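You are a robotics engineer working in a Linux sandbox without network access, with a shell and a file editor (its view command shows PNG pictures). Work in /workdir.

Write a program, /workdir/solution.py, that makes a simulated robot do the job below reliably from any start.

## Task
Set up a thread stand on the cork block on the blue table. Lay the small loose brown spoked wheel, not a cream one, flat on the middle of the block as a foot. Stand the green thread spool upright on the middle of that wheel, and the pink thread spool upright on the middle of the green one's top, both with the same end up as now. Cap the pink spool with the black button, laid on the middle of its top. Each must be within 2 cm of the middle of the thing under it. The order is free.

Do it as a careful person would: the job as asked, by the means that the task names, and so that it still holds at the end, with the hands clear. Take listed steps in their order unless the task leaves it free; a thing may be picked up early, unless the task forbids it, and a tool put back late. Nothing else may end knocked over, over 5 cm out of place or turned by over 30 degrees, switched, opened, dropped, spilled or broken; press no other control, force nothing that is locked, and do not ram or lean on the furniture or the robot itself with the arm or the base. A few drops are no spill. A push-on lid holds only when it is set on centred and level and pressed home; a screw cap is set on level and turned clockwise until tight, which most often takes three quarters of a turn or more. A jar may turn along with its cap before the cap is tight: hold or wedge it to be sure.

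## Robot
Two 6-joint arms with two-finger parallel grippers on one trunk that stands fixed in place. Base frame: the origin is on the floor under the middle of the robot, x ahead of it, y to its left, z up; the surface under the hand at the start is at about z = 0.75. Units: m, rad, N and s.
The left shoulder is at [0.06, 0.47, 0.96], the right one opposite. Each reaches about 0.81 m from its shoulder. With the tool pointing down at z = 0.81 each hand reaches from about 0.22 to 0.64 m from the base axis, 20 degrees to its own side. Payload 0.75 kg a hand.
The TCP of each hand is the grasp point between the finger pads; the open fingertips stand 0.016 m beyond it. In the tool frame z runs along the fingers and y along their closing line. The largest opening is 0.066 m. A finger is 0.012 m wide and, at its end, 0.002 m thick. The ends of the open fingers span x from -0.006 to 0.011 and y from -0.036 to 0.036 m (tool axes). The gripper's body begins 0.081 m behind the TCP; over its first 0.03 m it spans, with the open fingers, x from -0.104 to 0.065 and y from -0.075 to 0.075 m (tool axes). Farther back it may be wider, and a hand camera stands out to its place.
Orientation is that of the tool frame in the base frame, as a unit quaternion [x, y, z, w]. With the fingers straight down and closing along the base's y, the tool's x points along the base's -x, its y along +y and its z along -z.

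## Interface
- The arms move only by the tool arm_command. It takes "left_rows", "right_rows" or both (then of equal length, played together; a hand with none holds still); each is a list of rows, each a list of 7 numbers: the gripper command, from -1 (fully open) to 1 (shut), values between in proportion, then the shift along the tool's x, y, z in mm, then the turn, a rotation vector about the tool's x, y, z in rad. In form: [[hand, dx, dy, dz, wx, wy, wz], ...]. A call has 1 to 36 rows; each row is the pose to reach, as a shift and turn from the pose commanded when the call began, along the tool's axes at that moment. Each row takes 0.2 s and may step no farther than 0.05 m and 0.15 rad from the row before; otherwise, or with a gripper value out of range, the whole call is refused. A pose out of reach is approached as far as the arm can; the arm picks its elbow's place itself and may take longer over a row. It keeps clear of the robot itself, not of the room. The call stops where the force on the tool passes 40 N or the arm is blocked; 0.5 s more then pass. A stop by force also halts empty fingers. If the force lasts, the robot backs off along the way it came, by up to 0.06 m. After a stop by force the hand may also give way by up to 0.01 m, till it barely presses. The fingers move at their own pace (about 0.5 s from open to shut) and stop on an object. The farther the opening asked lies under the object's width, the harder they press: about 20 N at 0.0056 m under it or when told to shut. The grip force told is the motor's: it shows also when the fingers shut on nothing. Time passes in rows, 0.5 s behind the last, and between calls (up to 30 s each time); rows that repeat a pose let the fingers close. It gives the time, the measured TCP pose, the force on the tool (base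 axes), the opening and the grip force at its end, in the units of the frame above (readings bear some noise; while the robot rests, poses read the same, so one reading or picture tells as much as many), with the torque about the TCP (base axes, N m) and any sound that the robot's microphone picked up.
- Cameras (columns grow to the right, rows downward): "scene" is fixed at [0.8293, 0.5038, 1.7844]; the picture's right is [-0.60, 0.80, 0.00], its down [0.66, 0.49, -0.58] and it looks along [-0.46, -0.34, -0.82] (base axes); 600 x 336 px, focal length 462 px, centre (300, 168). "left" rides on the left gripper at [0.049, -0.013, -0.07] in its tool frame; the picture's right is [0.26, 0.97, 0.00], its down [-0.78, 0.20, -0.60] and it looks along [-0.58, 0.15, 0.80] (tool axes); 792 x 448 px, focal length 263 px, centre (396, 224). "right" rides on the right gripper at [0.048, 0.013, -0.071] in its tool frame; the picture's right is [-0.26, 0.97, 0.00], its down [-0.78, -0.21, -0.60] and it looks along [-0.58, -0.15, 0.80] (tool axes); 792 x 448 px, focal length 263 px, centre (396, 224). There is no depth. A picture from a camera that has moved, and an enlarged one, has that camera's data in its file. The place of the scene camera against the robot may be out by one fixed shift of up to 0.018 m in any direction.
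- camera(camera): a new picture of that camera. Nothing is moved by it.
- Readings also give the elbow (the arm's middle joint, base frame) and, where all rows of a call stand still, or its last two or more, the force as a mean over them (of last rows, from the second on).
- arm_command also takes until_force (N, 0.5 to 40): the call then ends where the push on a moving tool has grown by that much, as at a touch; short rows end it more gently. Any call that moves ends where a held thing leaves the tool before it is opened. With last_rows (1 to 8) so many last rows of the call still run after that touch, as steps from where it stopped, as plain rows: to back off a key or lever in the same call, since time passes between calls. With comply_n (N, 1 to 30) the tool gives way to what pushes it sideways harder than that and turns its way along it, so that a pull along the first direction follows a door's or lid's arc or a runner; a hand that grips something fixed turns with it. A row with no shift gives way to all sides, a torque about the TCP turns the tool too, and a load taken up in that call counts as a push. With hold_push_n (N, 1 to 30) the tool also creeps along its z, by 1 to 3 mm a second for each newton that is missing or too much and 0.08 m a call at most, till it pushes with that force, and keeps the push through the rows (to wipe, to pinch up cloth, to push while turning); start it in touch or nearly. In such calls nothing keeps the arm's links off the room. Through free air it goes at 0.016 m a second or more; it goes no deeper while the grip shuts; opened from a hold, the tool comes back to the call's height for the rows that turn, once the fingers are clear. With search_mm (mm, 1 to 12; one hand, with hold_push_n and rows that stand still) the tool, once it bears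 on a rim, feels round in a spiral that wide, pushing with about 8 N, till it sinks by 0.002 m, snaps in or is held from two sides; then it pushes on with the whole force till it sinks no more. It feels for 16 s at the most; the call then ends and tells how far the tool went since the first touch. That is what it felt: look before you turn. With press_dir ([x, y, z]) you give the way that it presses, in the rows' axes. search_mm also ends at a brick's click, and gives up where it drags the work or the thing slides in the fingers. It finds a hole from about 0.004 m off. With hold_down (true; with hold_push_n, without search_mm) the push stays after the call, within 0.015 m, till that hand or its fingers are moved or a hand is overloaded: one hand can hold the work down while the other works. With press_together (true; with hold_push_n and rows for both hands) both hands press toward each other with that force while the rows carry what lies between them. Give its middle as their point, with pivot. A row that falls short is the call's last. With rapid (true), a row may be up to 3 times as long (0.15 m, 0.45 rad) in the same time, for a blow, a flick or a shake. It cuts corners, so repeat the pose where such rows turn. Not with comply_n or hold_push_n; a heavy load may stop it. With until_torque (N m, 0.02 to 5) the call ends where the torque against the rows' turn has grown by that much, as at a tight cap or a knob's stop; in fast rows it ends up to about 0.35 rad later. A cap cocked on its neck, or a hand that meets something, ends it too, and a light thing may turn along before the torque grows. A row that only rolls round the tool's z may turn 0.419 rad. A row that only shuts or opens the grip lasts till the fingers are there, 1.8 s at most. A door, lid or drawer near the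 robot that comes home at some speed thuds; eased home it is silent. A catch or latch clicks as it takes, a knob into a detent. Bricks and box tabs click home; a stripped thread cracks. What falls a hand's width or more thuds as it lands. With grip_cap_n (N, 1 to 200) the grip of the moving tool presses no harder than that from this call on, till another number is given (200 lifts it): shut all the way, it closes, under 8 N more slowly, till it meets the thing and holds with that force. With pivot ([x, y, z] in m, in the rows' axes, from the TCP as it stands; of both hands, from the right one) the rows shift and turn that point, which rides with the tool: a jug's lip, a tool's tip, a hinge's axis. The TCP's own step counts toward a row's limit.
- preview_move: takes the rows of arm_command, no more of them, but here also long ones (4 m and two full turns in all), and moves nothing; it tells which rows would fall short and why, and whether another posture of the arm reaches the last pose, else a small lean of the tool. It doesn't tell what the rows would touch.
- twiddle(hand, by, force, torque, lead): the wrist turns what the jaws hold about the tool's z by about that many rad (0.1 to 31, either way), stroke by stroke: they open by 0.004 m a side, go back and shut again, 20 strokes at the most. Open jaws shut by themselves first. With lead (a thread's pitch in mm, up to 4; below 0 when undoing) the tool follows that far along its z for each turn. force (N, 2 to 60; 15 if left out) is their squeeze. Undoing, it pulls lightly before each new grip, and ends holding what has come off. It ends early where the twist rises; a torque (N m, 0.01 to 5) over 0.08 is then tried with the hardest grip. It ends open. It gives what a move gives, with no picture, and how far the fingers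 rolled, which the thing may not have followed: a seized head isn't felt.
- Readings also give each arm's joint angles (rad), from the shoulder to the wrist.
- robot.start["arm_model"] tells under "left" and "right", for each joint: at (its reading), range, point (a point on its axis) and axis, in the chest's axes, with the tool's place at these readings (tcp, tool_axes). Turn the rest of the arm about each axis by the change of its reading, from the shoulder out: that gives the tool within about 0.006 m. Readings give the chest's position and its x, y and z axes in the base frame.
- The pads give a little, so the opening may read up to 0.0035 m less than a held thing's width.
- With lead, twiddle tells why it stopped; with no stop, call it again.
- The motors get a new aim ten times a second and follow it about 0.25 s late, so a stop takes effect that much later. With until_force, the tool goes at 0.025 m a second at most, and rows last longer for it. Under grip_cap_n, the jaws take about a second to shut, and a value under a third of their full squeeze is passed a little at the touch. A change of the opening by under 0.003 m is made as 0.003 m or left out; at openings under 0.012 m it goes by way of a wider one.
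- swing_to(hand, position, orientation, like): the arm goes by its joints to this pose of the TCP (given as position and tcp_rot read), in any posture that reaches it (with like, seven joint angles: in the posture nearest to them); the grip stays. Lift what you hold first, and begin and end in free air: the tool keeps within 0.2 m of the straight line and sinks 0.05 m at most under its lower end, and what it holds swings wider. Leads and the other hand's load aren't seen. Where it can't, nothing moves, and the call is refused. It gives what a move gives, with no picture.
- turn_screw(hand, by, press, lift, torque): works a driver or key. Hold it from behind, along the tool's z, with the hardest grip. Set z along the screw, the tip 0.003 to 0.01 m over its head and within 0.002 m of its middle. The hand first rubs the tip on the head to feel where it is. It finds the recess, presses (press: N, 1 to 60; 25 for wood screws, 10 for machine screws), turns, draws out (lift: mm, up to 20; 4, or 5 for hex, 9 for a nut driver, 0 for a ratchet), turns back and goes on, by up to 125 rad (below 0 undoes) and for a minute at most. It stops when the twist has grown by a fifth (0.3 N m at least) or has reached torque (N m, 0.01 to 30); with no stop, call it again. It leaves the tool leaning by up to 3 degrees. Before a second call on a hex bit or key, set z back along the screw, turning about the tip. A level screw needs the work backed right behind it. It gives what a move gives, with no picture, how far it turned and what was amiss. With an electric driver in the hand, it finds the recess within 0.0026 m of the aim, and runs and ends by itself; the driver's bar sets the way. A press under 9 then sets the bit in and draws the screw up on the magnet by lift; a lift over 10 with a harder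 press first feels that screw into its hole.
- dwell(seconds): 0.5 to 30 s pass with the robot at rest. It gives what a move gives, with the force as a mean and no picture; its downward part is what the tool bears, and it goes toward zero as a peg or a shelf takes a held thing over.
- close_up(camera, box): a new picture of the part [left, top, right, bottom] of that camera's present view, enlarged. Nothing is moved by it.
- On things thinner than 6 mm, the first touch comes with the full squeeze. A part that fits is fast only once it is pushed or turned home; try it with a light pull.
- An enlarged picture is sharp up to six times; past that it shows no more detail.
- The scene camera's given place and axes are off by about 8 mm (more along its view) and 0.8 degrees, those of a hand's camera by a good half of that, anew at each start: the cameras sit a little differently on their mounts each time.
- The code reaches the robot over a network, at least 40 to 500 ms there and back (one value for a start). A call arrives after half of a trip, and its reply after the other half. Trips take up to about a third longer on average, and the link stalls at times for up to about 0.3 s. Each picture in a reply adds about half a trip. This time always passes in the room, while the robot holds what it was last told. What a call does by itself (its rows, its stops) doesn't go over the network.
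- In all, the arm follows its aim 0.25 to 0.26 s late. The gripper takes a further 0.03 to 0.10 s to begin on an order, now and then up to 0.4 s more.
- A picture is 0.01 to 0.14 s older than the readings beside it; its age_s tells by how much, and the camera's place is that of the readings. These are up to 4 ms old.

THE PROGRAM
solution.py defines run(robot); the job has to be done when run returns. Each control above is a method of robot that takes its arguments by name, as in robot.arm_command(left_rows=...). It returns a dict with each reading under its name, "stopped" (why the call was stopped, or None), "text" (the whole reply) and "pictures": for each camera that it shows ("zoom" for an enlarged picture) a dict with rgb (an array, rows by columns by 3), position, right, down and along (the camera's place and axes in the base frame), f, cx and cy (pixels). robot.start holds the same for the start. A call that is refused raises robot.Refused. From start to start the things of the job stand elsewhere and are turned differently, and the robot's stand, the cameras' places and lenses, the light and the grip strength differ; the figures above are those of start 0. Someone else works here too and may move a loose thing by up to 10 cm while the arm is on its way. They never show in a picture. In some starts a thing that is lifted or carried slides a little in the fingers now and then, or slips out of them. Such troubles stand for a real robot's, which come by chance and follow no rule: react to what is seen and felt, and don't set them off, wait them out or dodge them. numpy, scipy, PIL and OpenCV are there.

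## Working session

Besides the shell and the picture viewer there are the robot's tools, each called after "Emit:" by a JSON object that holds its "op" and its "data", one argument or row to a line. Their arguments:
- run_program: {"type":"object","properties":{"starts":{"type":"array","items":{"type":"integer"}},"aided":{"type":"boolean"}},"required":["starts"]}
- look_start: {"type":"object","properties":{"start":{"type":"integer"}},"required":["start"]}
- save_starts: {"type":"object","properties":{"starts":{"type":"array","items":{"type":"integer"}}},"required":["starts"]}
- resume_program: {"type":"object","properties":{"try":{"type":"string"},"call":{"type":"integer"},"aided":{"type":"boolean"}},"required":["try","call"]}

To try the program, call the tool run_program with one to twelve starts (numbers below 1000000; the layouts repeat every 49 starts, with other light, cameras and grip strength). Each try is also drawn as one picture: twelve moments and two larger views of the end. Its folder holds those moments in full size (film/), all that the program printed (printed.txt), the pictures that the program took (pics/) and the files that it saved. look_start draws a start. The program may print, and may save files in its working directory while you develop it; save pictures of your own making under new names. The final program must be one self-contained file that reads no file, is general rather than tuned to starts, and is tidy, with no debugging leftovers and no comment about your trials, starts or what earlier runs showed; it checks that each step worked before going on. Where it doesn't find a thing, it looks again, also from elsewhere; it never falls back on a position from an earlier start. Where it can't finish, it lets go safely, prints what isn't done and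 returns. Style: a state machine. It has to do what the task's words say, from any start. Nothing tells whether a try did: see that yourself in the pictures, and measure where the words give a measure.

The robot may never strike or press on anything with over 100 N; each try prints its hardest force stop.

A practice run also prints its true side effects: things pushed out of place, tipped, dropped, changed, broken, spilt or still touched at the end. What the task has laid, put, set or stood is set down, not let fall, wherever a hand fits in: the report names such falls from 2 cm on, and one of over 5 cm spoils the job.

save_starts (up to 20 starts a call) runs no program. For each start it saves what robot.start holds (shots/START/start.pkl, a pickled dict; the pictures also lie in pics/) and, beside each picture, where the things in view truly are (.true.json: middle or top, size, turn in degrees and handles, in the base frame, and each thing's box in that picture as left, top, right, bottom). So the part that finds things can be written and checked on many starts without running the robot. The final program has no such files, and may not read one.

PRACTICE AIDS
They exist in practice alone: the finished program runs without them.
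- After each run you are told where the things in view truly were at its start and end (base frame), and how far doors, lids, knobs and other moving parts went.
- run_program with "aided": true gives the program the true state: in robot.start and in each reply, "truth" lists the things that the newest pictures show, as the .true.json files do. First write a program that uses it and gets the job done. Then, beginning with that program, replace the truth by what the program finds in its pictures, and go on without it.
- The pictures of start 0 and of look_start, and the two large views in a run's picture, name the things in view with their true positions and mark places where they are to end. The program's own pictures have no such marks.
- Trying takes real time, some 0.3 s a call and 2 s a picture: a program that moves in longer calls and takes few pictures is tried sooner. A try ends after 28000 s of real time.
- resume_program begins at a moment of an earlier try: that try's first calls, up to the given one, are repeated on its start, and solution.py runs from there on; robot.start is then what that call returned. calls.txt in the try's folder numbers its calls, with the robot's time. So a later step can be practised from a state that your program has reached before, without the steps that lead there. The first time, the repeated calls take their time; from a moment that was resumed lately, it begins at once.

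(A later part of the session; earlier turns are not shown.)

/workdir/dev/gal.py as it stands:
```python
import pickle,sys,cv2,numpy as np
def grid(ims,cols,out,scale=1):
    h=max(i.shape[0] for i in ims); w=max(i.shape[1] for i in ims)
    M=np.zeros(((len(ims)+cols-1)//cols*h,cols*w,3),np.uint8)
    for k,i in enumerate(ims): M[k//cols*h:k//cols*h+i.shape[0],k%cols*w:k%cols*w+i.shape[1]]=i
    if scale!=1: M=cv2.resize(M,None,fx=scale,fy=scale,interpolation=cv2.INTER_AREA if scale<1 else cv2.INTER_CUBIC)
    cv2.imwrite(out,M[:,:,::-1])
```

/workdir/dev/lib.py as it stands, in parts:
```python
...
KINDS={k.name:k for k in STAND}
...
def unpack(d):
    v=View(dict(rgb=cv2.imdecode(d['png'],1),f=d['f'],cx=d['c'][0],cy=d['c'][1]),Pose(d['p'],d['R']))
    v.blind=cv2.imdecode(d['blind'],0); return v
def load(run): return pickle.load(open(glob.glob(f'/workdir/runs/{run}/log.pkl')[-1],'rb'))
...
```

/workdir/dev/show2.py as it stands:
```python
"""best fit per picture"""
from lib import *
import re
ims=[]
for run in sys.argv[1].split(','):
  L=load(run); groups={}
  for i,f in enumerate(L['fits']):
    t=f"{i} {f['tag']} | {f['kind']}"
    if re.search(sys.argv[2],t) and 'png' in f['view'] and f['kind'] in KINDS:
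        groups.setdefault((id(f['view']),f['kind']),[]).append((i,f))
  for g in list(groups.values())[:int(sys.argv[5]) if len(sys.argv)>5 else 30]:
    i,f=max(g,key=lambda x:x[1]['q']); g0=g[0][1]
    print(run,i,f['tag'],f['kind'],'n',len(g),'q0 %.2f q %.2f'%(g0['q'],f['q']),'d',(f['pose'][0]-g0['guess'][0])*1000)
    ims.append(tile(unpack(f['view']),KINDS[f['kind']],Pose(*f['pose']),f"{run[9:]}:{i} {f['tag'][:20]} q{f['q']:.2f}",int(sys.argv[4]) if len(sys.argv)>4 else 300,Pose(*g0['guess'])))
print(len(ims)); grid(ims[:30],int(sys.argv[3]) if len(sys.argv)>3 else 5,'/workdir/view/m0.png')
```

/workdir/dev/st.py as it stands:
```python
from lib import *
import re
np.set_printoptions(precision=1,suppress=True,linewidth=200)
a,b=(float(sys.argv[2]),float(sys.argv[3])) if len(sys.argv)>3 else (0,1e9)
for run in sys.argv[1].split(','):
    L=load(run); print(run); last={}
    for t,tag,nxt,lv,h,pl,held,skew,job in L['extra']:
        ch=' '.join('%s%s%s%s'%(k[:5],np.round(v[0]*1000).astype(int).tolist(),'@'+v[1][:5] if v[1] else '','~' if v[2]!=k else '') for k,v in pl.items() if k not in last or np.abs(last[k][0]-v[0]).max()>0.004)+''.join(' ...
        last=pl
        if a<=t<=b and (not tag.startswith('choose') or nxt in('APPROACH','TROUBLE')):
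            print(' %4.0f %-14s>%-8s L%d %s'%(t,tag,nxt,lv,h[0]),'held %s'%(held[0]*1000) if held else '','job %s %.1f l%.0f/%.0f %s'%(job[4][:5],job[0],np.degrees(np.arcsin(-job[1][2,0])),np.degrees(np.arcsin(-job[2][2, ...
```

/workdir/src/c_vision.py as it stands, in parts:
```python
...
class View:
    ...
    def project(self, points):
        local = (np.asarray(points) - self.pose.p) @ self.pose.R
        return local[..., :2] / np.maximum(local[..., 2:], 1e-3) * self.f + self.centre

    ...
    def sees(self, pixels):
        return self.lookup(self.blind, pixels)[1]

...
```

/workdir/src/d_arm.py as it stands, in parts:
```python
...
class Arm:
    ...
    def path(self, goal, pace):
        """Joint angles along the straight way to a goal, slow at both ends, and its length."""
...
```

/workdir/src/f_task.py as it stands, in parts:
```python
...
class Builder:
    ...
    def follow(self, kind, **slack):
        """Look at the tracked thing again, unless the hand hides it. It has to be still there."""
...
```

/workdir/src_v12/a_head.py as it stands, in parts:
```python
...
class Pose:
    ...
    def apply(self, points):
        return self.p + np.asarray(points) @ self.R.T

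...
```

Emit:
{"op": "run_program", "data": {
  "starts": [0,8,12,13,19,33,34,35,36,37,38,39]
}}

```text
start 0: the program ran to its end; ended at 264 s after 160 calls; force stops 0; side effects: none; picture: runs/013_start0/film.png
truly, at the start (base frame, m): spare wheel middle [0.261, 0.147, 0.751], turned -171.0 degrees; sanding block middle [0.471, 0.17, 0.765], turned -50.0 degrees; thread spool middle [0.461, 0.349, 0.771], turned -74.0 degrees; thread spool middle [0.418, 0.07, 0.771], turned 6.0 degrees; button middle [0.417, -0.029, 0.752], turned -81.0 degrees; front bumper middle [0.543, 0.327, 0.751], turned -12.0 degrees; rear bumper middle [0.567, 0.36, 0.751], turned -49.0 degrees; side panel middle [0.635, 0.44, 0.807], turned 18.0 degrees; hub disc middle [0.586, 0.383, 0.751], turned -25.0 degrees; hub disc middle [0.594, 0.322, 0.751], turned -132.0 degrees; dashboard middle [0.616, 0.391, 0.751], turned -109.0 degrees; axle bar middle [0.583, 0.28, 0.751], turned -80.0 degrees; windscreen frame middle [0.635, 0.469, 0.789], turned 108.0 degrees; nose panel middle [0.612, 0.29, 0.751], turned -101.0 degrees; console rib middle [0.64, 0.39, 0.751], turned -99.0 degrees; button middle [0.4, -0.096, 0.752], turned -90.0 degrees
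truly, at the end (base frame, m): spare wheel middle [0.47, 0.168, 0.781], turned -115.0 degrees; sanding block middle [0.471, 0.17, 0.765], turned -50.0 degrees; thread spool middle [0.471, 0.168, 0.804], turned -92.0 degrees; thread spool middle [0.471, 0.167, 0.847], turned 19.0 degrees; button middle [0.47, 0.166, 0.87], turned -61.0 degrees; kitchen scale middle [0.62, -0.63, 0.899], turned -90.0 degrees; front bumper middle [0.543, 0.327, 0.751], turned -12.0 degrees; rear bumper middle [0.567, 0.36, 0.751], turned -49.0 degrees; side panel middle [0.635, 0.44, 0.807], turned 18.0 degrees; hub disc middle [0.586, 0.383, 0.751], turned -25.0 degrees
truly, parts that move: kitchen scale tare button slides from 0 (shut) to 2 (open) mm: -0 at the start, -0 to -0 on the way, -0 at the end
Off the middle: brown wheel 1.4 mm
Off the middle: brown wheel 1.4 mm, green spool 1.9 mm
Off the middle: brown wheel 1.4 mm, green spool 0.4 mm, pink spool 0.6 mm
Off the middle: brown wheel 1.4 mm, green spool 0.6 mm, pink spool 0.8 mm, black button 1.6 mm
The thread stand is built.

start 8: the program ran to its end; ended at 314 s after 171 calls; force stops 0; side effects: none; picture: runs/013_start8/film.png
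truly, at the start (base frame, m): spare wheel middle [0.34, -0.079, 0.751], turned 8.0 degrees; sanding block middle [0.526, 0.02, 0.765], turned -1.0 degrees; thread spool middle [0.358, 0.176, 0.771], turned -14.0 degrees; thread spool middle [0.389, -0.075, 0.771], turned 76.0 degrees; button middle [0.535, -0.091, 0.752], turned 71.0 degrees; button middle [0.5, -0.209, 0.752], turned -90.0 degrees
truly, at the end (base frame, m): spare wheel middle [0.525, 0.021, 0.781], turned -2.0 degrees; sanding block middle [0.526, 0.02, 0.765], turned -1.0 degrees; thread spool middle [0.526, 0.022, 0.804], turned -58.0 degrees; thread spool middle [0.526, 0.02, 0.847], turned 91.0 degrees; button middle [0.526, 0.021, 0.87], turned 63.0 degrees; kitchen scale tare button middle [0.634, -0.585, 0.909], slid to -0.0 (shut 0.0, open 0.002)
truly, parts that move: kitchen scale tare button slides from 0 (shut) to 2 (open) mm: -0 at the start, -0 to -0 on the way, -0 at the end
Off the middle: brown wheel 1.1 mm
Off the middle: brown wheel 1.1 mm, green spool 0.6 mm
Off the middle: brown wheel 1.1 mm, green spool 0.9 mm, pink spool 0.6 mm
Off the middle: brown wheel 1.1 mm, green spool 1.5 mm, pink spool 1.5 mm, black button 0.5 mm
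The thread stand is built.

start 12: the program ran to its end; ended at 277 s after 173 calls; force stops 0; side effects: none; picture: runs/013_start12/film.png
truly, at the start (base frame, m): spare wheel middle [0.288, 0.238, 0.751], turned -132.0 degrees; sanding block middle [0.387, 0.196, 0.765], turned -135.0 degrees; thread spool middle [0.257, 0.298, 0.771], turned -139.0 degrees; thread spool middle [0.218, -0.013, 0.771], turned 137.0 degrees; button middle [0.414, 0.129, 0.752], turned 79.0 degrees; spoked wheel middle [0.273, 0.51, 0.751], turned 51.0 degrees; wood chip middle [0.18, 0.496, 0.751], turned -57.0 degrees; spoked wheel middle [0.307, 0.546, 0.751], turned 55.0 degrees; axle bar middle [0.214, 0.54, 0.751], turned -35.0 degrees; button middle [0.474, 0.021, 0.752], turned -45.0 degrees; floor plate middle [0.28, 0.564, 0.754], turned -78.0 degrees; nose panel middle [0.228, 0.567, 0.751], turned -56.0 degrees; seat side middle [0.26, 0.577, 0.751], turned -23.0 degrees; spoked wheel middle [0.332, 0.573, 0.751], turned 1.0 degrees; spoked wheel middle [0.303, 0.587, 0.751], turned 39.0 degrees; front bumper middle [0.153, 0.545, 0.751], turned 33.0 degrees
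truly, at the end (base frame, m): spare wheel middle [0.386, 0.197, 0.781], turned -140.0 degrees; sanding block middle [0.387, 0.196, 0.765], turned -135.0 degrees; thread spool middle [0.387, 0.197, 0.804], turned -93.0 degrees; thread spool middle [0.387, 0.196, 0.847], turned -101.0 degrees; button middle [0.386, 0.196, 0.87], turned 158.0 degrees; spoked wheel middle [0.273, 0.51, 0.751], turned 51.0 degrees; axle bar middle [0.214, 0.54, 0.751], turned -35.0 degrees; floor plate middle [0.28, 0.564, 0.754], turned -78.0 degrees; spoked wheel middle [0.307, 0.546, 0.751], turned 55.0 degrees; nose panel middle [0.228, 0.567, 0.751], turned -56.0 degrees; seat side middle [0.26, 0.577, 0.751], turned -23.0 degrees; spoked wheel middle [0.303, 0.587, 0.751], turned 39.0 degrees; hub disc middle [0.193, 0.577, 0.751], turned -87.0 degrees; spoked wheel middle [0.332, 0.573, 0.751], turned 1.0 degrees; front bumper middle [0.153, 0.545, 0.751], turned 33.0 degrees; cross brace middle [0.289, 0.63, 0.753], turned -60.0 degrees
Off the middle: brown wheel 0.7 mm
Off the middle: brown wheel 0.7 mm, green spool 2.0 mm
Off the middle: brown wheel 0.7 mm, green spool 1.5 mm, pink spool 1.1 mm
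Off the middle: brown wheel 0.7 mm, green spool 1.8 mm, pink spool 0.8 mm, black button 1.2 mm
The thread stand is built.

start 13: the program ran to its end; ended at 335 s after 177 calls; force stops 0; side effects: none; picture: runs/013_start13/film.png
truly, at the start (base frame, m): spare wheel middle [0.249, -0.062, 0.751], turned 12.0 degrees; sanding block middle [0.516, 0.054, 0.765], turned 173.0 degrees; thread spool middle [0.422, 0.177, 0.771], turned -100.0 degrees; thread spool middle [0.342, -0.003, 0.771], turned -68.0 degrees; button middle [0.487, -0.018, 0.752], turned -17.0 degrees; button middle [0.4, -0.194, 0.752], turned -90.0 degrees; front bumper middle [0.543, 0.227, 0.751], turned -12.0 degrees; rear bumper middle [0.567, 0.26, 0.751], turned -49.0 degrees; axle bar middle [0.583, 0.18, 0.751], turned -80.0 degrees; hub disc middle [0.594, 0.222, 0.751], turned -132.0 degrees; hub disc middle [0.586, 0.283, 0.751], turned -25.0 degrees; side panel middle [0.635, 0.34, 0.807], turned 18.0 degrees; nose panel middle [0.612, 0.19, 0.751], turned -101.0 degrees; plywood sheet middle [0.625, -0.135, 0.751], turned -8.0 degrees; spoked wheel middle [0.604, 0.118, 0.751], turned 6.0 degrees; dashboard middle [0.616, 0.291, 0.751], turned -109.0 degrees
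truly, at the end (base frame, m): spare wheel middle [0.515, 0.053, 0.781], turned 84.0 degrees; sanding block middle [0.516, 0.054, 0.765], turned 174.0 degrees; thread spool middle [0.516, 0.05, 0.804], turned -87.0 degrees; thread spool middle [0.513, 0.05, 0.847], turned -49.0 degrees; button middle [0.513, 0.05, 0.87], turned 0.0 degrees; button middle [0.4, -0.194, 0.752], turned -90.0 degrees; display base middle [0.555, -0.355, 0.756], turned -90.0 degrees
truly, parts that move: kitchen scale tare button slides from 0 (shut) to 2 (open) mm: -0 at the start, -0 to -0 on the way, -0 at the end
Off the middle: brown wheel 1.7 mm
Off the middle: brown wheel 1.7 mm, green spool 1.9 mm
Off the middle: brown wheel 1.7 mm, green spool 2.0 mm, pink spool 2.8 mm
Off the middle: brown wheel 1.7 mm, green spool 1.5 mm, pink spool 3.0 mm, black button 1.0 mm
The thread stand is built.

start 19: the program ran to its end; ended at 329 s after 178 calls; force stops 0; side effects: none; picture: runs/013_start19/film.png
truly, at the start (base frame, m): spare wheel middle [0.289, 0.024, 0.751], turned -104.0 degrees; sanding block middle [0.516, 0.0, 0.765], turned -61.0 degrees; thread spool middle [0.44, 0.214, 0.771], turned -8.0 degrees; thread spool middle [0.51, -0.185, 0.771], turned -15.0 degrees; button middle [0.47, -0.24, 0.752], turned 150.0 degrees; button middle [0.45, -0.285, 0.752], turned -90.0 degrees; display base middle [0.605, -0.205, 0.756], turned -90.0 degrees
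truly, at the end (base frame, m): spare wheel middle [0.516, 0.002, 0.781], turned -145.0 degrees; sanding block middle [0.516, 0.0, 0.765], turned -61.0 degrees; thread spool middle [0.516, 0.002, 0.804], turned -54.0 degrees; thread spool middle [0.516, 0.001, 0.847], turned -16.0 degrees; button middle [0.517, 0.001, 0.87], turned 140.0 degrees; kitchen scale tare button middle [0.584, -0.635, 0.909], slid to -0.0 (shut 0.0, open 0.002); button middle [0.45, -0.285, 0.752], turned -90.0 degrees; kitchen scale middle [0.67, -0.58, 0.899], turned -90.0 degrees; front bumper middle [0.593, 0.377, 0.751], turned -12.0 degrees
truly, parts that move: kitchen scale tare button slides from 0 (shut) to 2 (open) mm: -0 at the start, -0 to -0 on the way, -0 at the end
Off the middle: brown wheel 2.3 mm
Off the middle: brown wheel 1.8 mm, green spool 1.3 mm
Off the middle: brown wheel 1.8 mm, green spool 1.3 mm, pink spool 0.4 mm
Off the middle: brown wheel 1.8 mm, green spool 1.6 mm, pink spool 0.3 mm, black button 0.7 mm
The thread stand is built.

start 33: the program ran to its end; ended at 428 s after 198 calls; force stops 0; side effects: none; picture: runs/013_start33/film.png
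truly, at the start (base frame, m): spare wheel middle [0.378, -0.122, 0.751], turned -91.0 degrees; sanding block middle [0.419, 0.082, 0.765], turned -59.0 degrees; thread spool middle [0.287, 0.028, 0.771], turned -48.0 degrees; thread spool middle [0.452, -0.091, 0.771], turned 129.0 degrees; button middle [0.425, -0.182, 0.752], turned 126.0 degrees; button middle [0.391, -0.23, 0.752], turned -90.0 degrees; display base middle [0.505, -0.255, 0.756], turned -90.0 degrees; spoked wheel middle [0.554, 0.218, 0.751], turned 6.0 degrees; axle bar middle [0.533, 0.28, 0.751], turned -80.0 degrees; front bumper middle [0.493, 0.327, 0.751], turned -12.0 degrees; plywood sheet middle [0.575, -0.035, 0.751], turned -8.0 degrees; spoked wheel middle [0.603, 0.218, 0.751], turned 10.0 degrees; nose panel middle [0.562, 0.29, 0.751], turned -101.0 degrees; floor plate middle [0.597, 0.251, 0.754], turned -123.0 degrees; hub disc middle [0.544, 0.322, 0.751], turned -132.0 degrees; hub disc middle [0.616, -0.004, 0.751], turned -8.0 degrees
truly, at the end (base frame, m): spare wheel middle [0.419, 0.083, 0.781], turned -114.0 degrees; sanding block middle [0.419, 0.082, 0.765], turned -59.0 degrees; thread spool middle [0.418, 0.083, 0.804], turned -32.0 degrees; thread spool middle [0.419, 0.083, 0.847], turned 174.0 degrees; button middle [0.42, 0.083, 0.87], turned 82.0 degrees; kitchen scale middle [0.57, -0.63, 0.899], turned -90.0 degrees; button middle [0.391, -0.23, 0.752], turned -90.0 degrees; front bumper middle [0.493, 0.327, 0.751], turned -12.0 degrees; side panel middle [0.585, 0.44, 0.807], turned 18.0 degrees; rear bumper middle [0.517, 0.36, 0.751], turned -49.0 degrees; hub disc middle [0.536, 0.383, 0.751], turned -25.0 degrees; wood chip middle [0.478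, 0.274, 0.751], turned -102.0 degrees; windscreen frame middle [0.585, 0.468, 0.789], turned 108.0 degrees; side panel middle [0.58, 0.456, 0.757], turned 18.0 degrees; dashboard middle [0.566, 0.391, 0.751], turned -109.0 degrees; display base middle [0.505, -0.255, 0.756], turned -90.0 degrees
Off the middle: brown wheel 1.2 mm
Off the middle: brown wheel 2.1 mm, green spool 0.5 mm
Off the middle: brown wheel 2.1 mm, green spool 0.7 mm, pink spool 0.8 mm
APPROACH: the black button is no longer where it was
Off the middle: brown wheel 2.1 mm, green spool 1.1 mm, pink spool 2.4 mm
Off the middle: brown wheel 2.1 mm, green spool 0.7 mm, pink spool 0.9 mm, black button 0.3 mm
The thread stand is built.

start 34: the program ran to its end; ended at 527 s after 248 calls; force stops 0; side effects: none; picture: runs/013_start34/film.png
truly, at the start (base frame, m): spare wheel middle [0.231, -0.269, 0.751], turned -152.0 degrees; sanding block middle [0.411, -0.188, 0.765], turned 62.0 degrees; thread spool middle [0.438, -0.029, 0.771], turned -138.0 degrees; thread spool middle [0.287, -0.209, 0.771], turned -102.0 degrees; button middle [0.429, -0.301, 0.752], turned -76.0 degrees; button middle [0.4, -0.378, 0.752], turned -90.0 degrees; display base middle [0.555, -0.255, 0.756], turned -90.0 degrees; plywood sheet middle [0.625, -0.035, 0.751], turned -8.0 degrees; kitchen scale middle [0.62, -0.63, 0.899], turned -90.0 degrees; hub disc middle [0.666, -0.004, 0.751], turned -8.0 degrees
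truly, at the end (base frame, m): spare wheel middle [0.41, -0.188, 0.781], turned 166.0 degrees; sanding block middle [0.411, -0.188, 0.765], turned 62.0 degrees; thread spool middle [0.411, -0.186, 0.804], turned -148.0 degrees; thread spool middle [0.411, -0.186, 0.847], turned -113.0 degrees; button middle [0.412, -0.185, 0.87], turned -63.0 degrees; button middle [0.4, -0.378, 0.752], turned -90.0 degrees; kitchen scale tare button middle [0.534, -0.685, 0.909], slid to -0.0 (shut 0.0, open 0.002); kitchen scale middle [0.62, -0.63, 0.899], turned -90.0 degrees; front bumper middle [0.543, 0.327, 0.751], turned -12.0 degrees; rear bumper middle [0.567, 0.36, 0.751], turned -49.0 degrees; side panel middle [0.635, 0.44, 0.807], turned 18.0 degrees; hub disc middle [0.586, 0.383, 0.751], turned -25.0 degrees
truly, parts that move: kitchen scale tare button slides from 0 (shut) to 2 (open) mm: -0 at the start, -0 to -0 on the way, -0 at the end
CARRY: the right arm was stopped: stopped in row 10 (right hand): the held thing left the tool; the commanded pose is now the measured one
CARRY: the right arm was stopped: stopped in row 6 (right hand): the held thing left the tool; the commanded pose is now the measured one
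Off the middle: brown wheel 1.1 mm
SET_DOWN: the brown wheel is no longer where it was
Off the middle: brown wheel 1.1 mm, green spool 1.8 mm
Off the middle: brown wheel 1.1 mm, green spool 1.8 mm, pink spool 0.2 mm
Off the middle: brown wheel 1.1 mm, green spool 1.9 mm, pink spool 0.8 mm, black button 0.8 mm
The thread stand is built.

start 35: the program ran to its end; ended at 279 s after 176 calls; force stops 0; side effects: none; picture: runs/013_start35/film.png
truly, at the start (base frame, m): spare wheel middle [0.294, 0.031, 0.751], turned 91.0 degrees; sanding block middle [0.471, 0.231, 0.765], turned 117.0 degrees; thread spool middle [0.485, 0.346, 0.771], turned 71.0 degrees; thread spool middle [0.465, -0.031, 0.771], turned 33.0 degrees; button middle [0.48, 0.003, 0.752], turned -90.0 degrees; button middle [0.45, -0.087, 0.752], turned -90.0 degrees; front bumper middle [0.593, 0.377, 0.751], turned -12.0 degrees; rear bumper middle [0.617, 0.41, 0.751], turned -49.0 degrees; axle bar middle [0.633, 0.33, 0.751], turned -80.0 degrees; hub disc middle [0.644, 0.372, 0.751], turned -132.0 degrees; hub disc middle [0.636, 0.433, 0.751], turned -25.0 degrees; display base middle [0.605, -0.205, 0.756], turned -90.0 degrees; nose panel middle [0.662, 0.34, 0.751], turned -101.0 degrees; spoked wheel middle [0.654, 0.268, 0.751], turned 6.0 degrees; side panel middle [0.685, 0.49, 0.807], turned 18.0 degrees; dashboard middle [0.666, 0.441, 0.751], turned -109.0 degrees
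truly, at the end (base frame, m): spare wheel middle [0.469, 0.23, 0.781], turned 122.0 degrees; sanding block middle [0.471, 0.231, 0.765], turned 117.0 degrees; thread spool middle [0.469, 0.231, 0.804], turned 48.0 degrees; thread spool middle [0.469, 0.231, 0.847], turned 54.0 degrees; button middle [0.47, 0.231, 0.87], turned -88.0 degrees; kitchen scale tare button middle [0.584, -0.635, 0.909], slid to -0.0 (shut 0.0, open 0.002); kitchen scale middle [0.67, -0.58, 0.899], turned -90.0 degrees; front bumper middle [0.593, 0.377, 0.751], turned -12.0 degrees
truly, parts that move: kitchen scale tare button slides from 0 (shut) to 2 (open) mm: -0 at the start, -0 to -0 on the way, -0 at the end
Off the middle: brown wheel 1.4 mm
APPROACH: the green spool is no longer where it was
Off the middle: brown wheel 1.8 mm
Off the middle: brown wheel 1.8 mm, green spool 0.6 mm
Off the middle: brown wheel 1.8 mm, green spool 0.5 mm, pink spool 0.7 mm
Off the middle: brown wheel 1.8 mm, green spool 0.6 mm, pink spool 0.7 mm, black button 1.2 mm
The thread stand is built.

start 36: the program ran to its end; ended at 352 s after 205 calls; force stops 0; side effects: none; picture: runs/013_start36/film.png
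truly, at the start (base frame, m): spare wheel middle [0.262, 0.196, 0.751], turned 28.0 degrees; sanding block middle [0.428, 0.208, 0.765], turned -125.0 degrees; thread spool middle [0.353, 0.062, 0.771], turned -160.0 degrees; thread spool middle [0.25, 0.013, 0.771], turned 140.0 degrees; button middle [0.416, -0.076, 0.752], turned 170.0 degrees; button middle [0.4, -0.168, 0.752], turned -90.0 degrees; front bumper middle [0.543, 0.327, 0.751], turned -12.0 degrees; rear bumper middle [0.567, 0.36, 0.751], turned -49.0 degrees; axle bar middle [0.583, 0.28, 0.751], turned -80.0 degrees; hub disc middle [0.594, 0.322, 0.751], turned -132.0 degrees; hub disc middle [0.586, 0.383, 0.751], turned -25.0 degrees; display base middle [0.555, -0.255, 0.756], turned -90.0 degrees; plywood sheet middle [0.625, -0.035, 0.751], turned -8.0 degrees; nose panel middle [0.612, 0.29, 0.751], turned -101.0 degrees; spoked wheel middle [0.604, 0.218, 0.751], turned 6.0 degrees; side panel middle [0.635, 0.44, 0.807], turned 18.0 degrees
truly, at the end (base frame, m): spare wheel middle [0.426, 0.207, 0.781], turned 45.0 degrees; sanding block middle [0.428, 0.208, 0.765], turned -125.0 degrees; thread spool middle [0.427, 0.208, 0.804], turned -141.0 degrees; thread spool middle [0.425, 0.208, 0.847], turned -159.0 degrees; button middle [0.425, 0.208, 0.87], turned -167.0 degrees; kitchen scale middle [0.62, -0.63, 0.899], turned -90.0 degrees; front bumper middle [0.543, 0.327, 0.751], turned -12.0 degrees; rear bumper middle [0.567, 0.36, 0.751], turned -49.0 degrees; side panel middle [0.635, 0.44, 0.807], turned 18.0 degrees; button middle [0.4, -0.168, 0.752], turned -90.0 degrees; hub disc middle [0.586, 0.383, 0.751], turned -25.0 degrees
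Off the middle: brown wheel 1.4 mm
SET_DOWN: the brown wheel is no longer where it was
Off the middle: brown wheel 1.4 mm, green spool 1.2 mm
Off the middle: brown wheel 1.4 mm, green spool 1.6 mm, pink spool 2.5 mm
Off the middle: brown wheel 1.4 mm, green spool 1.8 mm, pink spool 2.1 mm, black button 0.8 mm
The thread stand is built.

start 37: the program ran to its end; ended at 368 s after 182 calls; force stops 0; side effects: none; picture: runs/013_start37/film.png
truly, at the start (base frame, m): spare wheel middle [0.399, -0.115, 0.751], turned 163.0 degrees; sanding block middle [0.494, -0.032, 0.765], turned 90.0 degrees; thread spool middle [0.428, 0.144, 0.771], turned 147.0 degrees; thread spool middle [0.342, -0.1, 0.771], turned -118.0 degrees; button middle [0.435, -0.226, 0.752], turned 141.0 degrees; button middle [0.4, -0.319, 0.752], turned -90.0 degrees; front bumper middle [0.543, 0.277, 0.751], turned -12.0 degrees; axle bar middle [0.583, 0.23, 0.751], turned -80.0 degrees; spoked wheel middle [0.604, 0.168, 0.751], turned 6.0 degrees; display base middle [0.555, -0.305, 0.756], turned -90.0 degrees; rear bumper middle [0.567, 0.31, 0.751], turned -49.0 degrees; hub disc middle [0.594, 0.272, 0.751], turned -132.0 degrees; nose panel middle [0.612, 0.24, 0.751], turned -101.0 degrees; floor plate middle [0.647, 0.201, 0.754], turned -123.0 degrees; seat side middle [0.642, 0.224, 0.751], turned -68.0 degrees; plywood sheet middle [0.625, -0.085, 0.751], turned -8.0 degrees
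truly, at the end (base frame, m): spare wheel middle [0.492, -0.033, 0.781], turned 86.0 degrees; sanding block middle [0.494, -0.032, 0.765], turned 90.0 degrees; thread spool middle [0.492, -0.034, 0.804], turned -175.0 degrees; thread spool middle [0.493, -0.033, 0.847], turned -112.0 degrees; button middle [0.494, -0.035, 0.87], turned 122.0 degrees; button middle [0.4, -0.319, 0.752], turned -90.0 degrees; kitchen scale tare button middle [0.534, -0.735, 0.909], slid to -0.0 (shut 0.0, open 0.002); kitchen scale middle [0.62, -0.68, 0.899], turned -90.0 degrees; display base middle [0.555, -0.305, 0.756], turned -90.0 degrees
truly, parts that move: kitchen scale tare button slides from 0 (shut) to 2 (open) mm: -0 at the start, -0 to -0 on the way, -0 at the end
Off the middle: brown wheel 1.2 mm
Off the middle: brown wheel 2.9 mm, green spool 2.1 mm
Off the middle: brown wheel 2.9 mm, green spool 1.2 mm, pink spool 1.5 mm
Off the middle: brown wheel 2.9 mm, green spool 1.1 mm, pink spool 1.3 mm, black button 2.8 mm
The thread stand is built.

start 38: the program ran to its end; ended at 300 s after 167 calls; force stops 0; side effects: none; picture: runs/013_start38/film.png
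truly, at the start (base frame, m): spare wheel middle [0.244, 0.036, 0.751], turned -150.0 degrees; sanding block middle [0.451, 0.044, 0.765], turned -8.0 degrees; thread spool middle [0.327, 0.131, 0.771], turned 100.0 degrees; thread spool middle [0.316, -0.128, 0.771], turned -49.0 degrees; button middle [0.421, -0.248, 0.752], turned 138.0 degrees; button middle [0.4, -0.316, 0.752], turned -90.0 degrees; display base middle [0.555, -0.255, 0.756], turned -90.0 degrees; plywood sheet middle [0.625, -0.035, 0.751], turned -8.0 degrees; tin of beeswax middle [0.73, -0.22, 0.762], turned -90.0 degrees; spoked wheel middle [0.604, 0.218, 0.751], turned 6.0 degrees; axle bar middle [0.583, 0.28, 0.751], turned -80.0 degrees; hub disc middle [0.666, -0.004, 0.751], turned -8.0 degrees; nose panel middle [0.612, 0.29, 0.751], turned -101.0 degrees; spoked wheel middle [0.653, 0.218, 0.751], turned 10.0 degrees; floor plate middle [0.647, 0.251, 0.754], turned -123.0 degrees; hub disc middle [0.594, 0.322, 0.751], turned -132.0 degrees
truly, at the end (base frame, m): spare wheel middle [0.45, 0.045, 0.781], turned -55.0 degrees; sanding block middle [0.451, 0.044, 0.765], turned -8.0 degrees; thread spool middle [0.451, 0.043, 0.804], turned 104.0 degrees; thread spool middle [0.452, 0.043, 0.847], turned -30.0 degrees; button middle [0.452, 0.043, 0.87], turned 115.0 degrees; button middle [0.4, -0.316, 0.752], turned -90.0 degrees; kitchen scale middle [0.62, -0.63, 0.899], turned -90.0 degrees; front bumper middle [0.543, 0.327, 0.751], turned -12.0 degrees; rear bumper middle [0.567, 0.36, 0.751], turned -49.0 degrees; wood chip middle [0.528, 0.274, 0.751], turned -102.0 degrees
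Off the middle: brown wheel 1.7 mm
Off the middle: brown wheel 1.7 mm, green spool 2.1 mm
Off the middle: brown wheel 1.7 mm, green spool 1.9 mm, pink spool 0.2 mm
Off the middle: brown wheel 1.7 mm, green spool 1.2 mm, pink spool 0.3 mm, black button 0.3 mm
The thread stand is built.

start 39: the program ran to its end; ended at 412 s after 183 calls; force stops 0; side effects: none; picture: runs/013_start39/film.png
truly, at the start (base frame, m): spare wheel middle [0.293, 0.061, 0.751], turned -7.0 degrees; sanding block middle [0.442, 0.088, 0.765], turned -116.0 degrees; thread spool middle [0.286, 0.179, 0.771], turned 65.0 degrees; thread spool middle [0.235, -0.025, 0.771], turned 140.0 degrees; button middle [0.392, -0.14, 0.752], turned -90.0 degrees; button middle [0.362, -0.23, 0.752], turned -90.0 degrees; front bumper middle [0.543, 0.327, 0.751], turned -12.0 degrees; axle bar middle [0.583, 0.28, 0.751], turned -80.0 degrees; spoked wheel middle [0.604, 0.218, 0.751], turned 6.0 degrees; rear bumper middle [0.567, 0.36, 0.751], turned -49.0 degrees; hub disc middle [0.594, 0.322, 0.751], turned -132.0 degrees; nose panel middle [0.612, 0.29, 0.751], turned -101.0 degrees; hub disc middle [0.586, 0.383, 0.751], turned -25.0 degrees; floor plate middle [0.647, 0.251, 0.754], turned -123.0 degrees; seat side middle [0.642, 0.274, 0.751], turned -68.0 degrees; spoked wheel middle [0.653, 0.219, 0.751], turned 10.0 degrees
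truly, at the end (base frame, m): spare wheel middle [0.441, 0.088, 0.781], turned 22.0 degrees; sanding block middle [0.442, 0.088, 0.765], turned -116.0 degrees; thread spool middle [0.441, 0.088, 0.804], turned 71.0 degrees; thread spool middle [0.441, 0.088, 0.847], turned -121.0 degrees; button middle [0.441, 0.089, 0.87], turned -121.0 degrees; kitchen scale tare button middle [0.534, -0.685, 0.909], slid to -0.0 (shut 0.0, open 0.002); button middle [0.362, -0.23, 0.752], turned -90.0 degrees; kitchen scale middle [0.62, -0.63, 0.899], turned -90.0 degrees; front bumper middle [0.543, 0.327, 0.751], turned -12.0 degrees; rear bumper middle [0.567, 0.36, 0.751], turned -49.0 degrees; wood chip middle [0.528, 0.274, 0.751], turned -102.0 degrees; side panel middle [0.635, 0.44, 0.807], turned 18.0 degrees; hub disc middle [0.586, 0.383, 0.751], turned -25.0 degrees
truly, parts that move: kitchen scale tare button slides from 0 (shut) to 2 (open) mm: -0 at the start, -0 to -0 on the way, -0 at the end
Off the middle: brown wheel 0.1 mm
Off the middle: brown wheel 0.1 mm, green spool 1.1 mm
Off the middle: brown wheel 0.1 mm, green spool 0.3 mm, pink spool 0.3 mm
APPROACH: the black button is no longer where it was
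Off the middle: brown wheel 0.1 mm, green spool 0.1 mm, pink spool 0.5 mm
Off the middle: brown wheel 0.1 mm, green spool 1.4 mm, pink spool 1.5 mm, black button 0.5 mm
The thread stand is built.
```

```bash
cd /workdir/dev && python st.py 013_start34 0 380 | cut -c1-170; python show2.py 013_start34,013_start36 'set_down green . brown' 6 250 12
```

```text
013_start34
   19 prepare       >CHOOSE   L1 l   cork [410, -187, 750] brown[230, -269, 750] green[436, -27, 750] pink [285, -208, 750] black[428, -300, 750]
   35 inspect brown >CHOOSE   L1 r   
   41 sight brown   >CHOOSE   L1 r   brown[230, -266, 749] pink [286, -204, 749]
   41 choose brown  >APPROACH L1 r  job brown 2.7 l8/8  
   59 approach brown>ENCLOSE  L1 r   
   67 enclose brown >GRIP     L1 r   
   73 grip brown    >CARRY    L1 r held [ 5.6 -0.2 17. ]   -brown
   80 carry brown   >TROUBLE  L1 r held [ 5.6 -0.2 17. ]  
   88 recover brown >CHOOSE   L1 r   
   95 inspect brown >CHOOSE   L1 r   
  101 find brown    >CHOOSE   L1 r   brown[250, -245, 750]
  108 sight brown   >CHOOSE   L1 r   brown[247, -261, 750] pink [283, -214, 750]
  108 choose brown  >APPROACH L1 r  job brown 3.7 l-20/-20  
  124 approach brown>ENCLOSE  L1 r   
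  131 enclose brown >GRIP     L1 r   
  137 grip brown    >CARRY    L1 r held [ 2.1 -0.2 17.9]   -brown
  141 carry brown   >TROUBLE  L1 r held [ 2.1 -0.2 17.9]  
  148 recover brown >CHOOSE   L1 r   
  152 inspect brown >CHOOSE   L1 r   
  158 find brown    >CHOOSE   L1 r   brown[257, -276, 749]
  166 sight brown   >CHOOSE   L1 r   brown[252, -271, 749]
  166 choose brown  >APPROACH L1 r  job brown 1.8 l-10/-10  
  181 approach brown>ENCLOSE  L1 r   
  188 enclose brown >GRIP     L1 r   
  194 grip brown    >CARRY    L1 r held [ 3.7 -0.2 17.5]   -brown
  202 carry brown   >SET_DOWN L1 r held [ 3.8 -0.2 17.8]  
  225 set_down brown>RELEASE  L1 r held [ 3.8 -0.2 17.9]  
  230 release brown >CHOOSE   L2 r   brown[409, -193, 779]@cork 
  237 inspect brown >CHOOSE   L2 r   
  243 sight green   >CHOOSE   L2 r   green[437, -36, 749]
  243 choose green  >APPROACH L2 r  job green 0.1 l15/15  
  257 approach green>ENCLOSE  L2 r   
  262 enclose green >GRIP     L2 r   
  269 grip green    >CARRY    L2 r held [10.9 -0.7 40.8]   -green
  276 carry green   >SET_DOWN L2 r held [11.  -0.7 40.7]  
  285 set_down green>TROUBLE  L2 r held [11.  -0.7 40.7]  
  285 recover green >CARRY    L2 r held [11.  -0.7 40.7]  
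  294 carry green   >SET_DOWN L2 r held [11.  -0.7 40.6]  
  311 set_down green>RELEASE  L2 r held [11.  -0.7 40.6]  
  316 release green >CHOOSE   L2 r   green[445, -37, 749]
  323 sight green   >CHOOSE   L2 r   green[440, -36, 749]
  323 choose green  >APPROACH L2 r  job green 0.5 l21/21  
  336 approach green>ENCLOSE  L2 r   
  341 enclose green >GRIP     L2 r   
  348 grip green    >CARRY    L2 r held [13.6 -0.3 37.3]   -green
  355 carry green   >SET_DOWN L2 r held [13.6 -0.4 37.2]  
  371 set_down green>RELEASE  L2 r held [13.5 -0.4 37.1]  
  377 release green >CHOOSE   L3 r   green[414, -195, 782]@brown
013_start34 137 set_down green brown wheel n 1 q0 0.96 q 0.96 d [ 1.64 -3.11 -2.25]
013_start34 139 set_down green brown wheel n 1 q0 0.95 q 0.95 d [ 0.23  0.51 -0.06]
013_start34 177 set_down green brown wheel n 37 q0 0.00 q 0.40 d [ 7.07 16.41  0.2 ]
013_start34 187 set_down green brown wheel n 1 q0 0.96 q 0.96 d [ 1.61 -3.47 -2.99]
013_start34 189 set_down green brown wheel n 1 q0 0.94 q 0.94 d [ 0.74 -0.34  0.34]
013_start34 191 set_down green brown wheel n 1 q0 0.93 q 0.93 d [ 0.39  0.06 -0.44]
013_start34 193 set_down green brown wheel n 1 q0 0.90 q 0.90 d [ 0.02 -0.52 -0.75]
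013_start36 110 set_down green brown wheel n 1 q0 0.93 q 0.93 d [-0.29 -1.4  -1.51]
013_start36 112 set_down green brown wheel n 1 q0 0.99 q 0.99 d [ 0.12 -0.38 -0.22]
013_start36 114 set_down green brown wheel n 1 q0 0.93 q 0.93 d [ 0.6  -0.35 -0.62]
013_start36 136 set_down green brown wheel n 37 q0 0.00 q 0.35 d [  2.85 -15.3    0.25]
013_start36 163 set_down green brown wheel n 1 q0 0.93 q 0.93 d [-0.42 -1.74 -1.16]
013_start36 165 set_down green brown wheel n 1 q0 0.96 q 0.96 d [-0.12 -0.06 -0.12]
013_start36 167 set_down green brown wheel n 1 q0 0.92 q 0.92 d [ 0.3  -0.43 -0.39]
013_start36 169 set_down green brown wheel n 1 q0 0.91 q 0.91 d [ 0.23 -0.35 -0.72]
15
```

View /workdir/view/m0.png

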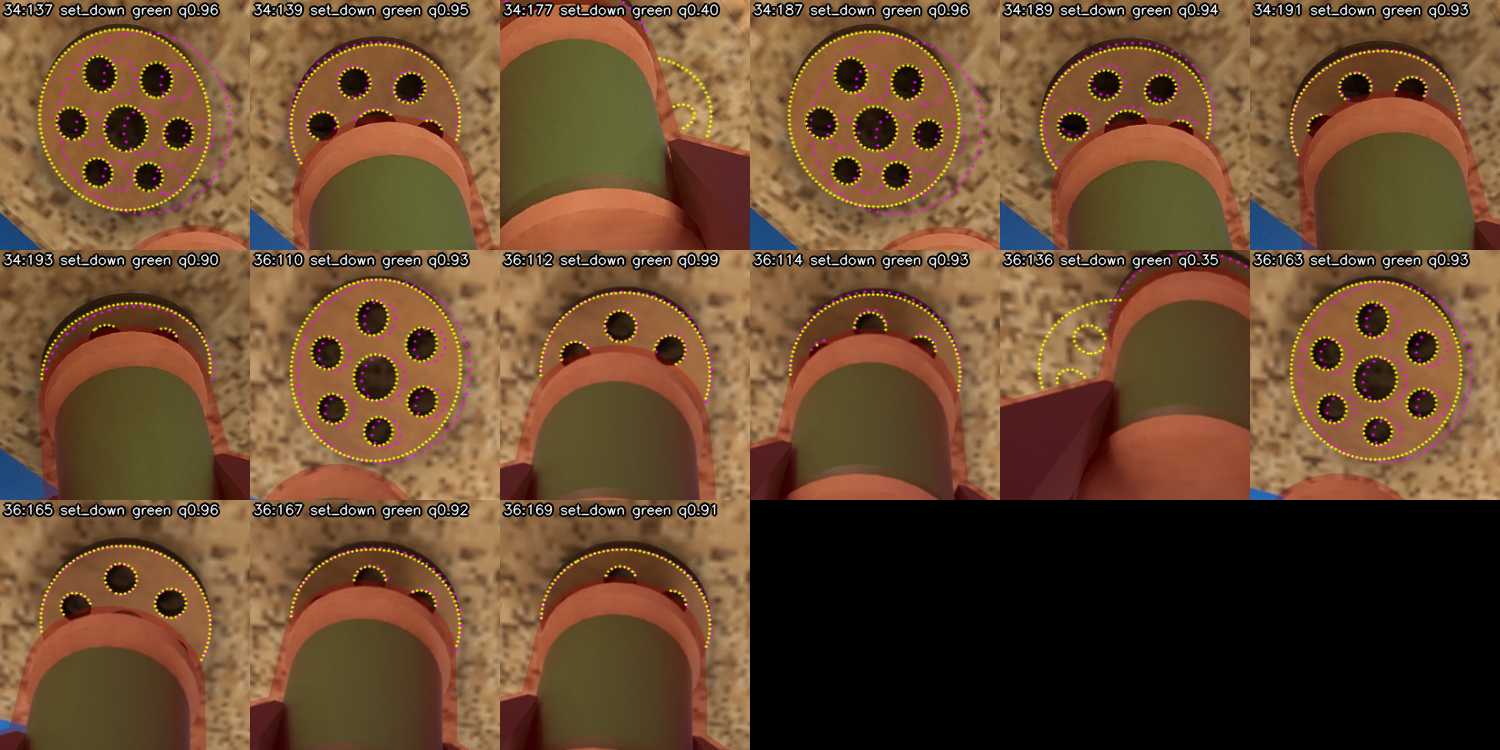

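```bash
cd /workdir/dev && cat > fol.py <<'EOF'
"""follow() fits: distance from guess against quality"""
from lib import *
import os
rows=[]
for d in sorted(glob.glob('/workdir/runs/'+sys.argv[1])):
    if not os.path.exists(d+'/log.pkl'): continue
    L=pickle.load(open(d+'/log.pkl','rb')); groups={}
    for i,f in enumerate(L['fits']):
        hs=f['k'].get('height_slack'); ts=f['k'].get('tilt_slack')
        if f['tag'].split()[0] in('approach','enclose','grip','set_down') and (hs==0.008 or ts==0.03):
            groups.setdefault((id(f['view']),f['kind']),[]).append((i,f))
    for g in groups.values():
        f0=g[0][1]; i,f=max(g,key=lambda x:x[1]['q']-0.1*(x[1] is not f0))
        rows.append((os.path.basename(d),i,f['tag'],f['kind'],len(g),f0['q'],f['q'],np.linalg.norm(f['pose'][0]-f0['guess'][0])*1000))
print(len(rows))
a=np.array([r[-2:] for r in rows])
for lo,hi in((0,2),(2,4),(4,6),(6,9),(9,13),(13,18),(18,99)):
    m=(a[:,1]>=lo)&(a[:,1]<hi); print(lo,hi,m.sum(),np.sort(a[m,0])[:12])
for r in rows:
    if r[6]<0.6 or r[5]<0.3: print('%s %d %s | %s n%d q0 %.2f q %.2f d %.1f'%r)
EOF
python fol.py '01[1-3]_*'
```

```text
1199
0 2 981 [0.   0.   0.   0.   0.   0.   0.   0.   0.67 0.68 0.68 0.68]
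2 4 121 [0.   0.71 0.72 0.76 0.79 0.8  0.82 0.83 0.84 0.84 0.85 0.86]
4 6 47 [0.26 0.5  0.78 0.79 0.82 0.83 0.88 0.89 0.89 0.9  0.9  0.91]
6 9 26 [0.7  0.78 0.86 0.88 0.92 0.92 0.94 0.94 0.95 0.95 0.97 0.98]
9 13 13 [0.9  0.91 0.92 0.95 0.95 0.95 0.96 0.97 0.97 0.99 1.   1.  ]
13 18 11 [0.35 0.4  0.92 0.94 0.94 0.95 0.97 0.98 1.   1.   1.  ]
18 99 0 []
011_start1 103 grip green | green spool n37 q0 0.00 q 0.00 d 0.0
011_start1 173 set_down pink | green spool n37 q0 0.50 q 0.50 d 4.3
011_start11 122 grip pink | pink spool n37 q0 0.00 q 0.00 d 0.0
011_start14 88 set_down green | brown wheel n19 q0 0.29 q 0.92 d 15.3
011_start15 110 grip green | green spool n19 q0 0.03 q 0.97 d 16.3
011_start15 141 set_down green | brown wheel n7 q0 0.25 q 0.88 d 8.9
011_start16 20 grip brown | brown wheel n19 q0 0.09 q 1.00 d 13.4
011_start16 161 set_down green | brown wheel n7 q0 0.21 q 0.92 d 7.2
011_start16 202 grip black | black button n7 q0 0.09 q 0.95 d 10.2
011_start17 11 grip brown | brown wheel n7 q0 0.16 q 1.00 d 6.2
011_start17 130 set_down green | brown wheel n7 q0 0.22 q 0.92 d 5.2
011_start3 83 grip pink | pink spool n37 q0 0.00 q 0.00 d 0.0
011_start4 42 grip brown | brown wheel n37 q0 0.05 q 1.00 d 16.0
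011_start5 216 set_down pink | green spool n7 q0 0.22 q 0.79 d 4.9
011_start6 14 grip brown | brown wheel n7 q0 0.16 q 1.00 d 5.3
011_start7 256 set_down green | brown wheel n37 q0 0.26 q 0.26 d 5.7
012_start20 14 grip brown | brown wheel n7 q0 0.08 q 1.00 d 8.1
012_start21 107 grip green | green spool n7 q0 0.14 q 0.97 d 11.1
012_start21 118 set_down green | brown wheel n7 q0 0.23 q 0.89 d 5.7
012_start22 13 grip brown | brown wheel n7 q0 0.17 q 1.00 d 6.0
012_start22 129 grip pink | pink spool n37 q0 0.00 q 0.00 d 0.0
012_start24 123 grip green | green spool n19 q0 0.10 q 0.95 d 16.9
012_start25 53 grip pink | pink spool n7 q0 0.02 q 0.98 d 15.5
012_start25 64 set_down pink | green spool n7 q0 0.12 q 0.83 d 5.4
012_start25 85 grip black | black button n7 q0 0.10 q 0.95 d 11.3
012_start27 109 grip green | green spool n19 q0 0.05 q 0.94 d 15.3
012_start27 127 set_down green | brown wheel n7 q0 0.17 q 0.97 d 5.9
012_start27 153 set_down pink | green spool n7 q0 0.14 q 0.88 d 5.0
012_start27 170 grip black | black button n37 q0 0.00 q 0.00 d 2.5
012_start28 50 grip pink | pink spool n37 q0 0.00 q 0.00 d 0.0
012_start31 13 grip brown | brown wheel n7 q0 0.07 q 1.00 d 5.8
013_start19 35 approach green | green spool n7 q0 0.08 q 1.00 d 10.3
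013_start19 46 set_down green | brown wheel n7 q0 0.16 q 0.90 d 5.4
013_start19 89 approach black | black button n7 q0 0.08 q 0.91 d 10.9
013_start33 15 approach brown | brown wheel n7 q0 0.06 q 1.00 d 6.9
013_start33 88 approach black | black button n7 q0 0.05 q 0.95 d 7.1
013_start33 90 approach black | black button n37 q0 0.00 q 0.00 d 0.7
013_start33 152 approach black | black button n19 q0 0.05 q 0.96 d 11.6
013_start34 10 approach brown | brown wheel n7 q0 0.14 q 1.00 d 6.8
013_start34 177 set_down green | brown wheel n37 q0 0.00 q 0.40 d 17.9
013_start35 104 approach green | green spool n37 q0 0.00 q 0.00 d 0.8
013_start36 136 set_down green | brown wheel n37 q0 0.00 q 0.35 d 15.6
013_start37 187 set_down green | brown wheel n7 q0 0.18 q 0.86 d 8.0
013_start38 163 approach black | black button n19 q0 0.02 q 0.94 d 16.7
013_start39 215 approach black | black button n37 q0 0.00 q 0.00 d 1.6
013_start39 270 approach black | black button n7 q0 0.08 q 0.92 d 12.5
```

```bash
cd /workdir/dev && cat > fol2.py <<'EOF'
from lib import *
import os, collections
S=collections.defaultdict(list); firsts=collections.Counter()
for d in sorted(glob.glob('/workdir/runs/'+sys.argv[1])):
    L=pickle.load(open(d+'/log.pkl','rb')); groups={}
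    for i,f in enumerate(L['fits']):
        hs=f['k'].get('height_slack'); ts=f['k'].get('tilt_slack')
        if f['tag'].split()[0] in('approach','enclose','grip','set_down') and (hs==0.008 or ts==0.03):
            groups.setdefault((id(f['view']),f['kind']),[]).append((i,f))
    nsd=sum(e[1].startswith('set_down') and e[8][3] is None for e in L['extra'])
    nf=sum(g[0][1]['k']['height_slack']==0.006 for g in groups.values())
    if nsd!=nf: print(d,'set-downs',nsd,'first looks',nf)
    for g in groups.values():
        f0=g[0][1]; i,f=max(g,key=lambda x:x[1]['q']-0.1*(x[1] is not f0))
        v=unpack(f0['view']); k=KINDS[f0['kind']]; P=Pose(*f0['guess'])
        sh=v.sees(v.project(P.apply(k.hull))).mean()
        S[(f0['tag'].split()[0]=='set_down',f0['k']['height_slack'],k.name)].append(sh)
        if f['q']<0.6: print(os.path.basename(d),i,f['tag'],k.name,'q %.2f share %.2f'%(f['q'],sh))
for k in sorted(S): print(k,len(S[k]),np.percentile(S[k],[0,10,50,90]))
EOF
python fol2.py '01[1-3]_*'
```

```text
011_start1 103 grip green green spool q 0.00 share 1.00
011_start1 173 set_down pink green spool q 0.50 share 1.00
011_start11 122 grip pink pink spool q 0.00 share 1.00
011_start3 83 grip pink pink spool q 0.00 share 1.00
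011_start7 256 set_down green brown wheel q 0.26 share 0.16
012_start22 129 grip pink pink spool q 0.00 share 1.00
012_start27 170 grip black black button q 0.00 share 1.00
012_start28 50 grip pink pink spool q 0.00 share 1.00
013_start33 90 approach black black button q 0.00 share 1.00
013_start34 177 set_down green brown wheel q 0.40 share 0.16
013_start35 104 approach green green spool q 0.00 share 1.00
013_start36 136 set_down green brown wheel q 0.35 share 0.17
013_start39 215 approach black black button q 0.00 share 1.00
(False, 0.008, 'black button') 198 [1. 1. 1. 1.]
(False, 0.008, 'brown wheel') 177 [1. 1. 1. 1.]
(False, 0.008, 'green spool') 121 [0.99 1.   1.   1.  ]
(False, 0.008, 'pink spool') 118 [1. 1. 1. 1.]
(True, 0.004, 'brown wheel') 113 [0.16 0.17 0.28 0.6 ]
(True, 0.004, 'cork block') 108 [0.13 0.39 0.62 0.75]
(True, 0.004, 'green spool') 108 [0.36 0.5  0.69 0.8 ]
(True, 0.004, 'pink spool') 108 [0.31 0.75 0.82 0.95]
(True, 0.006, 'brown wheel') 39 [0.83 1.   1.   1.  ]
(True, 0.006, 'cork block') 36 [0.07 0.25 0.52 0.8 ]
(True, 0.006, 'green spool') 37 [0.38 0.78 1.   1.  ]
(True, 0.006, 'pink spool') 36 [0.78 0.88 1.   1.  ]
```

```bash
cd /workdir/dev && sed -i 's/sh=v.sees(v.project(P.apply(k.hull))).mean()/sh=len(outline(v,k,P,MM*v.scale(k.top(P)))[0])/' fol2.py && python fol2.py '01[1-3]_*' | grep -v "q 0.00"
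```

```text
011_start1 173 set_down pink green spool q 0.50 share 176.00
011_start7 256 set_down green brown wheel q 0.26 share 45.00
013_start34 177 set_down green brown wheel q 0.40 share 43.00
013_start36 136 set_down green brown wheel q 0.35 share 45.00
(False, 0.008, 'black button') 198 [53. 55. 59. 66.]
(False, 0.008, 'brown wheel') 177 [174.  187.6 207.  222. ]
(False, 0.008, 'green spool') 121 [130. 184. 196. 206.]
(False, 0.008, 'pink spool') 118 [180.  187.  196.5 208.3]
(True, 0.004, 'brown wheel') 113 [ 42.   46.2  68.  133.6]
(True, 0.004, 'cork block') 108 [146.  172.7 232.5 261.3]
(True, 0.004, 'green spool') 108 [104.  119.  140.5 169.3]
(True, 0.004, 'pink spool') 108 [ 48.  132.7 167.5 196.6]
(True, 0.006, 'brown wheel') 39 [196.  210.8 231.  237.2]
(True, 0.006, 'cork block') 36 [150.  164.5 197.5 252.5]
(True, 0.006, 'green spool') 37 [ 84.  147.6 178.  199. ]
(True, 0.006, 'pink spool') 36 [128.  160.  203.  215.5]
```

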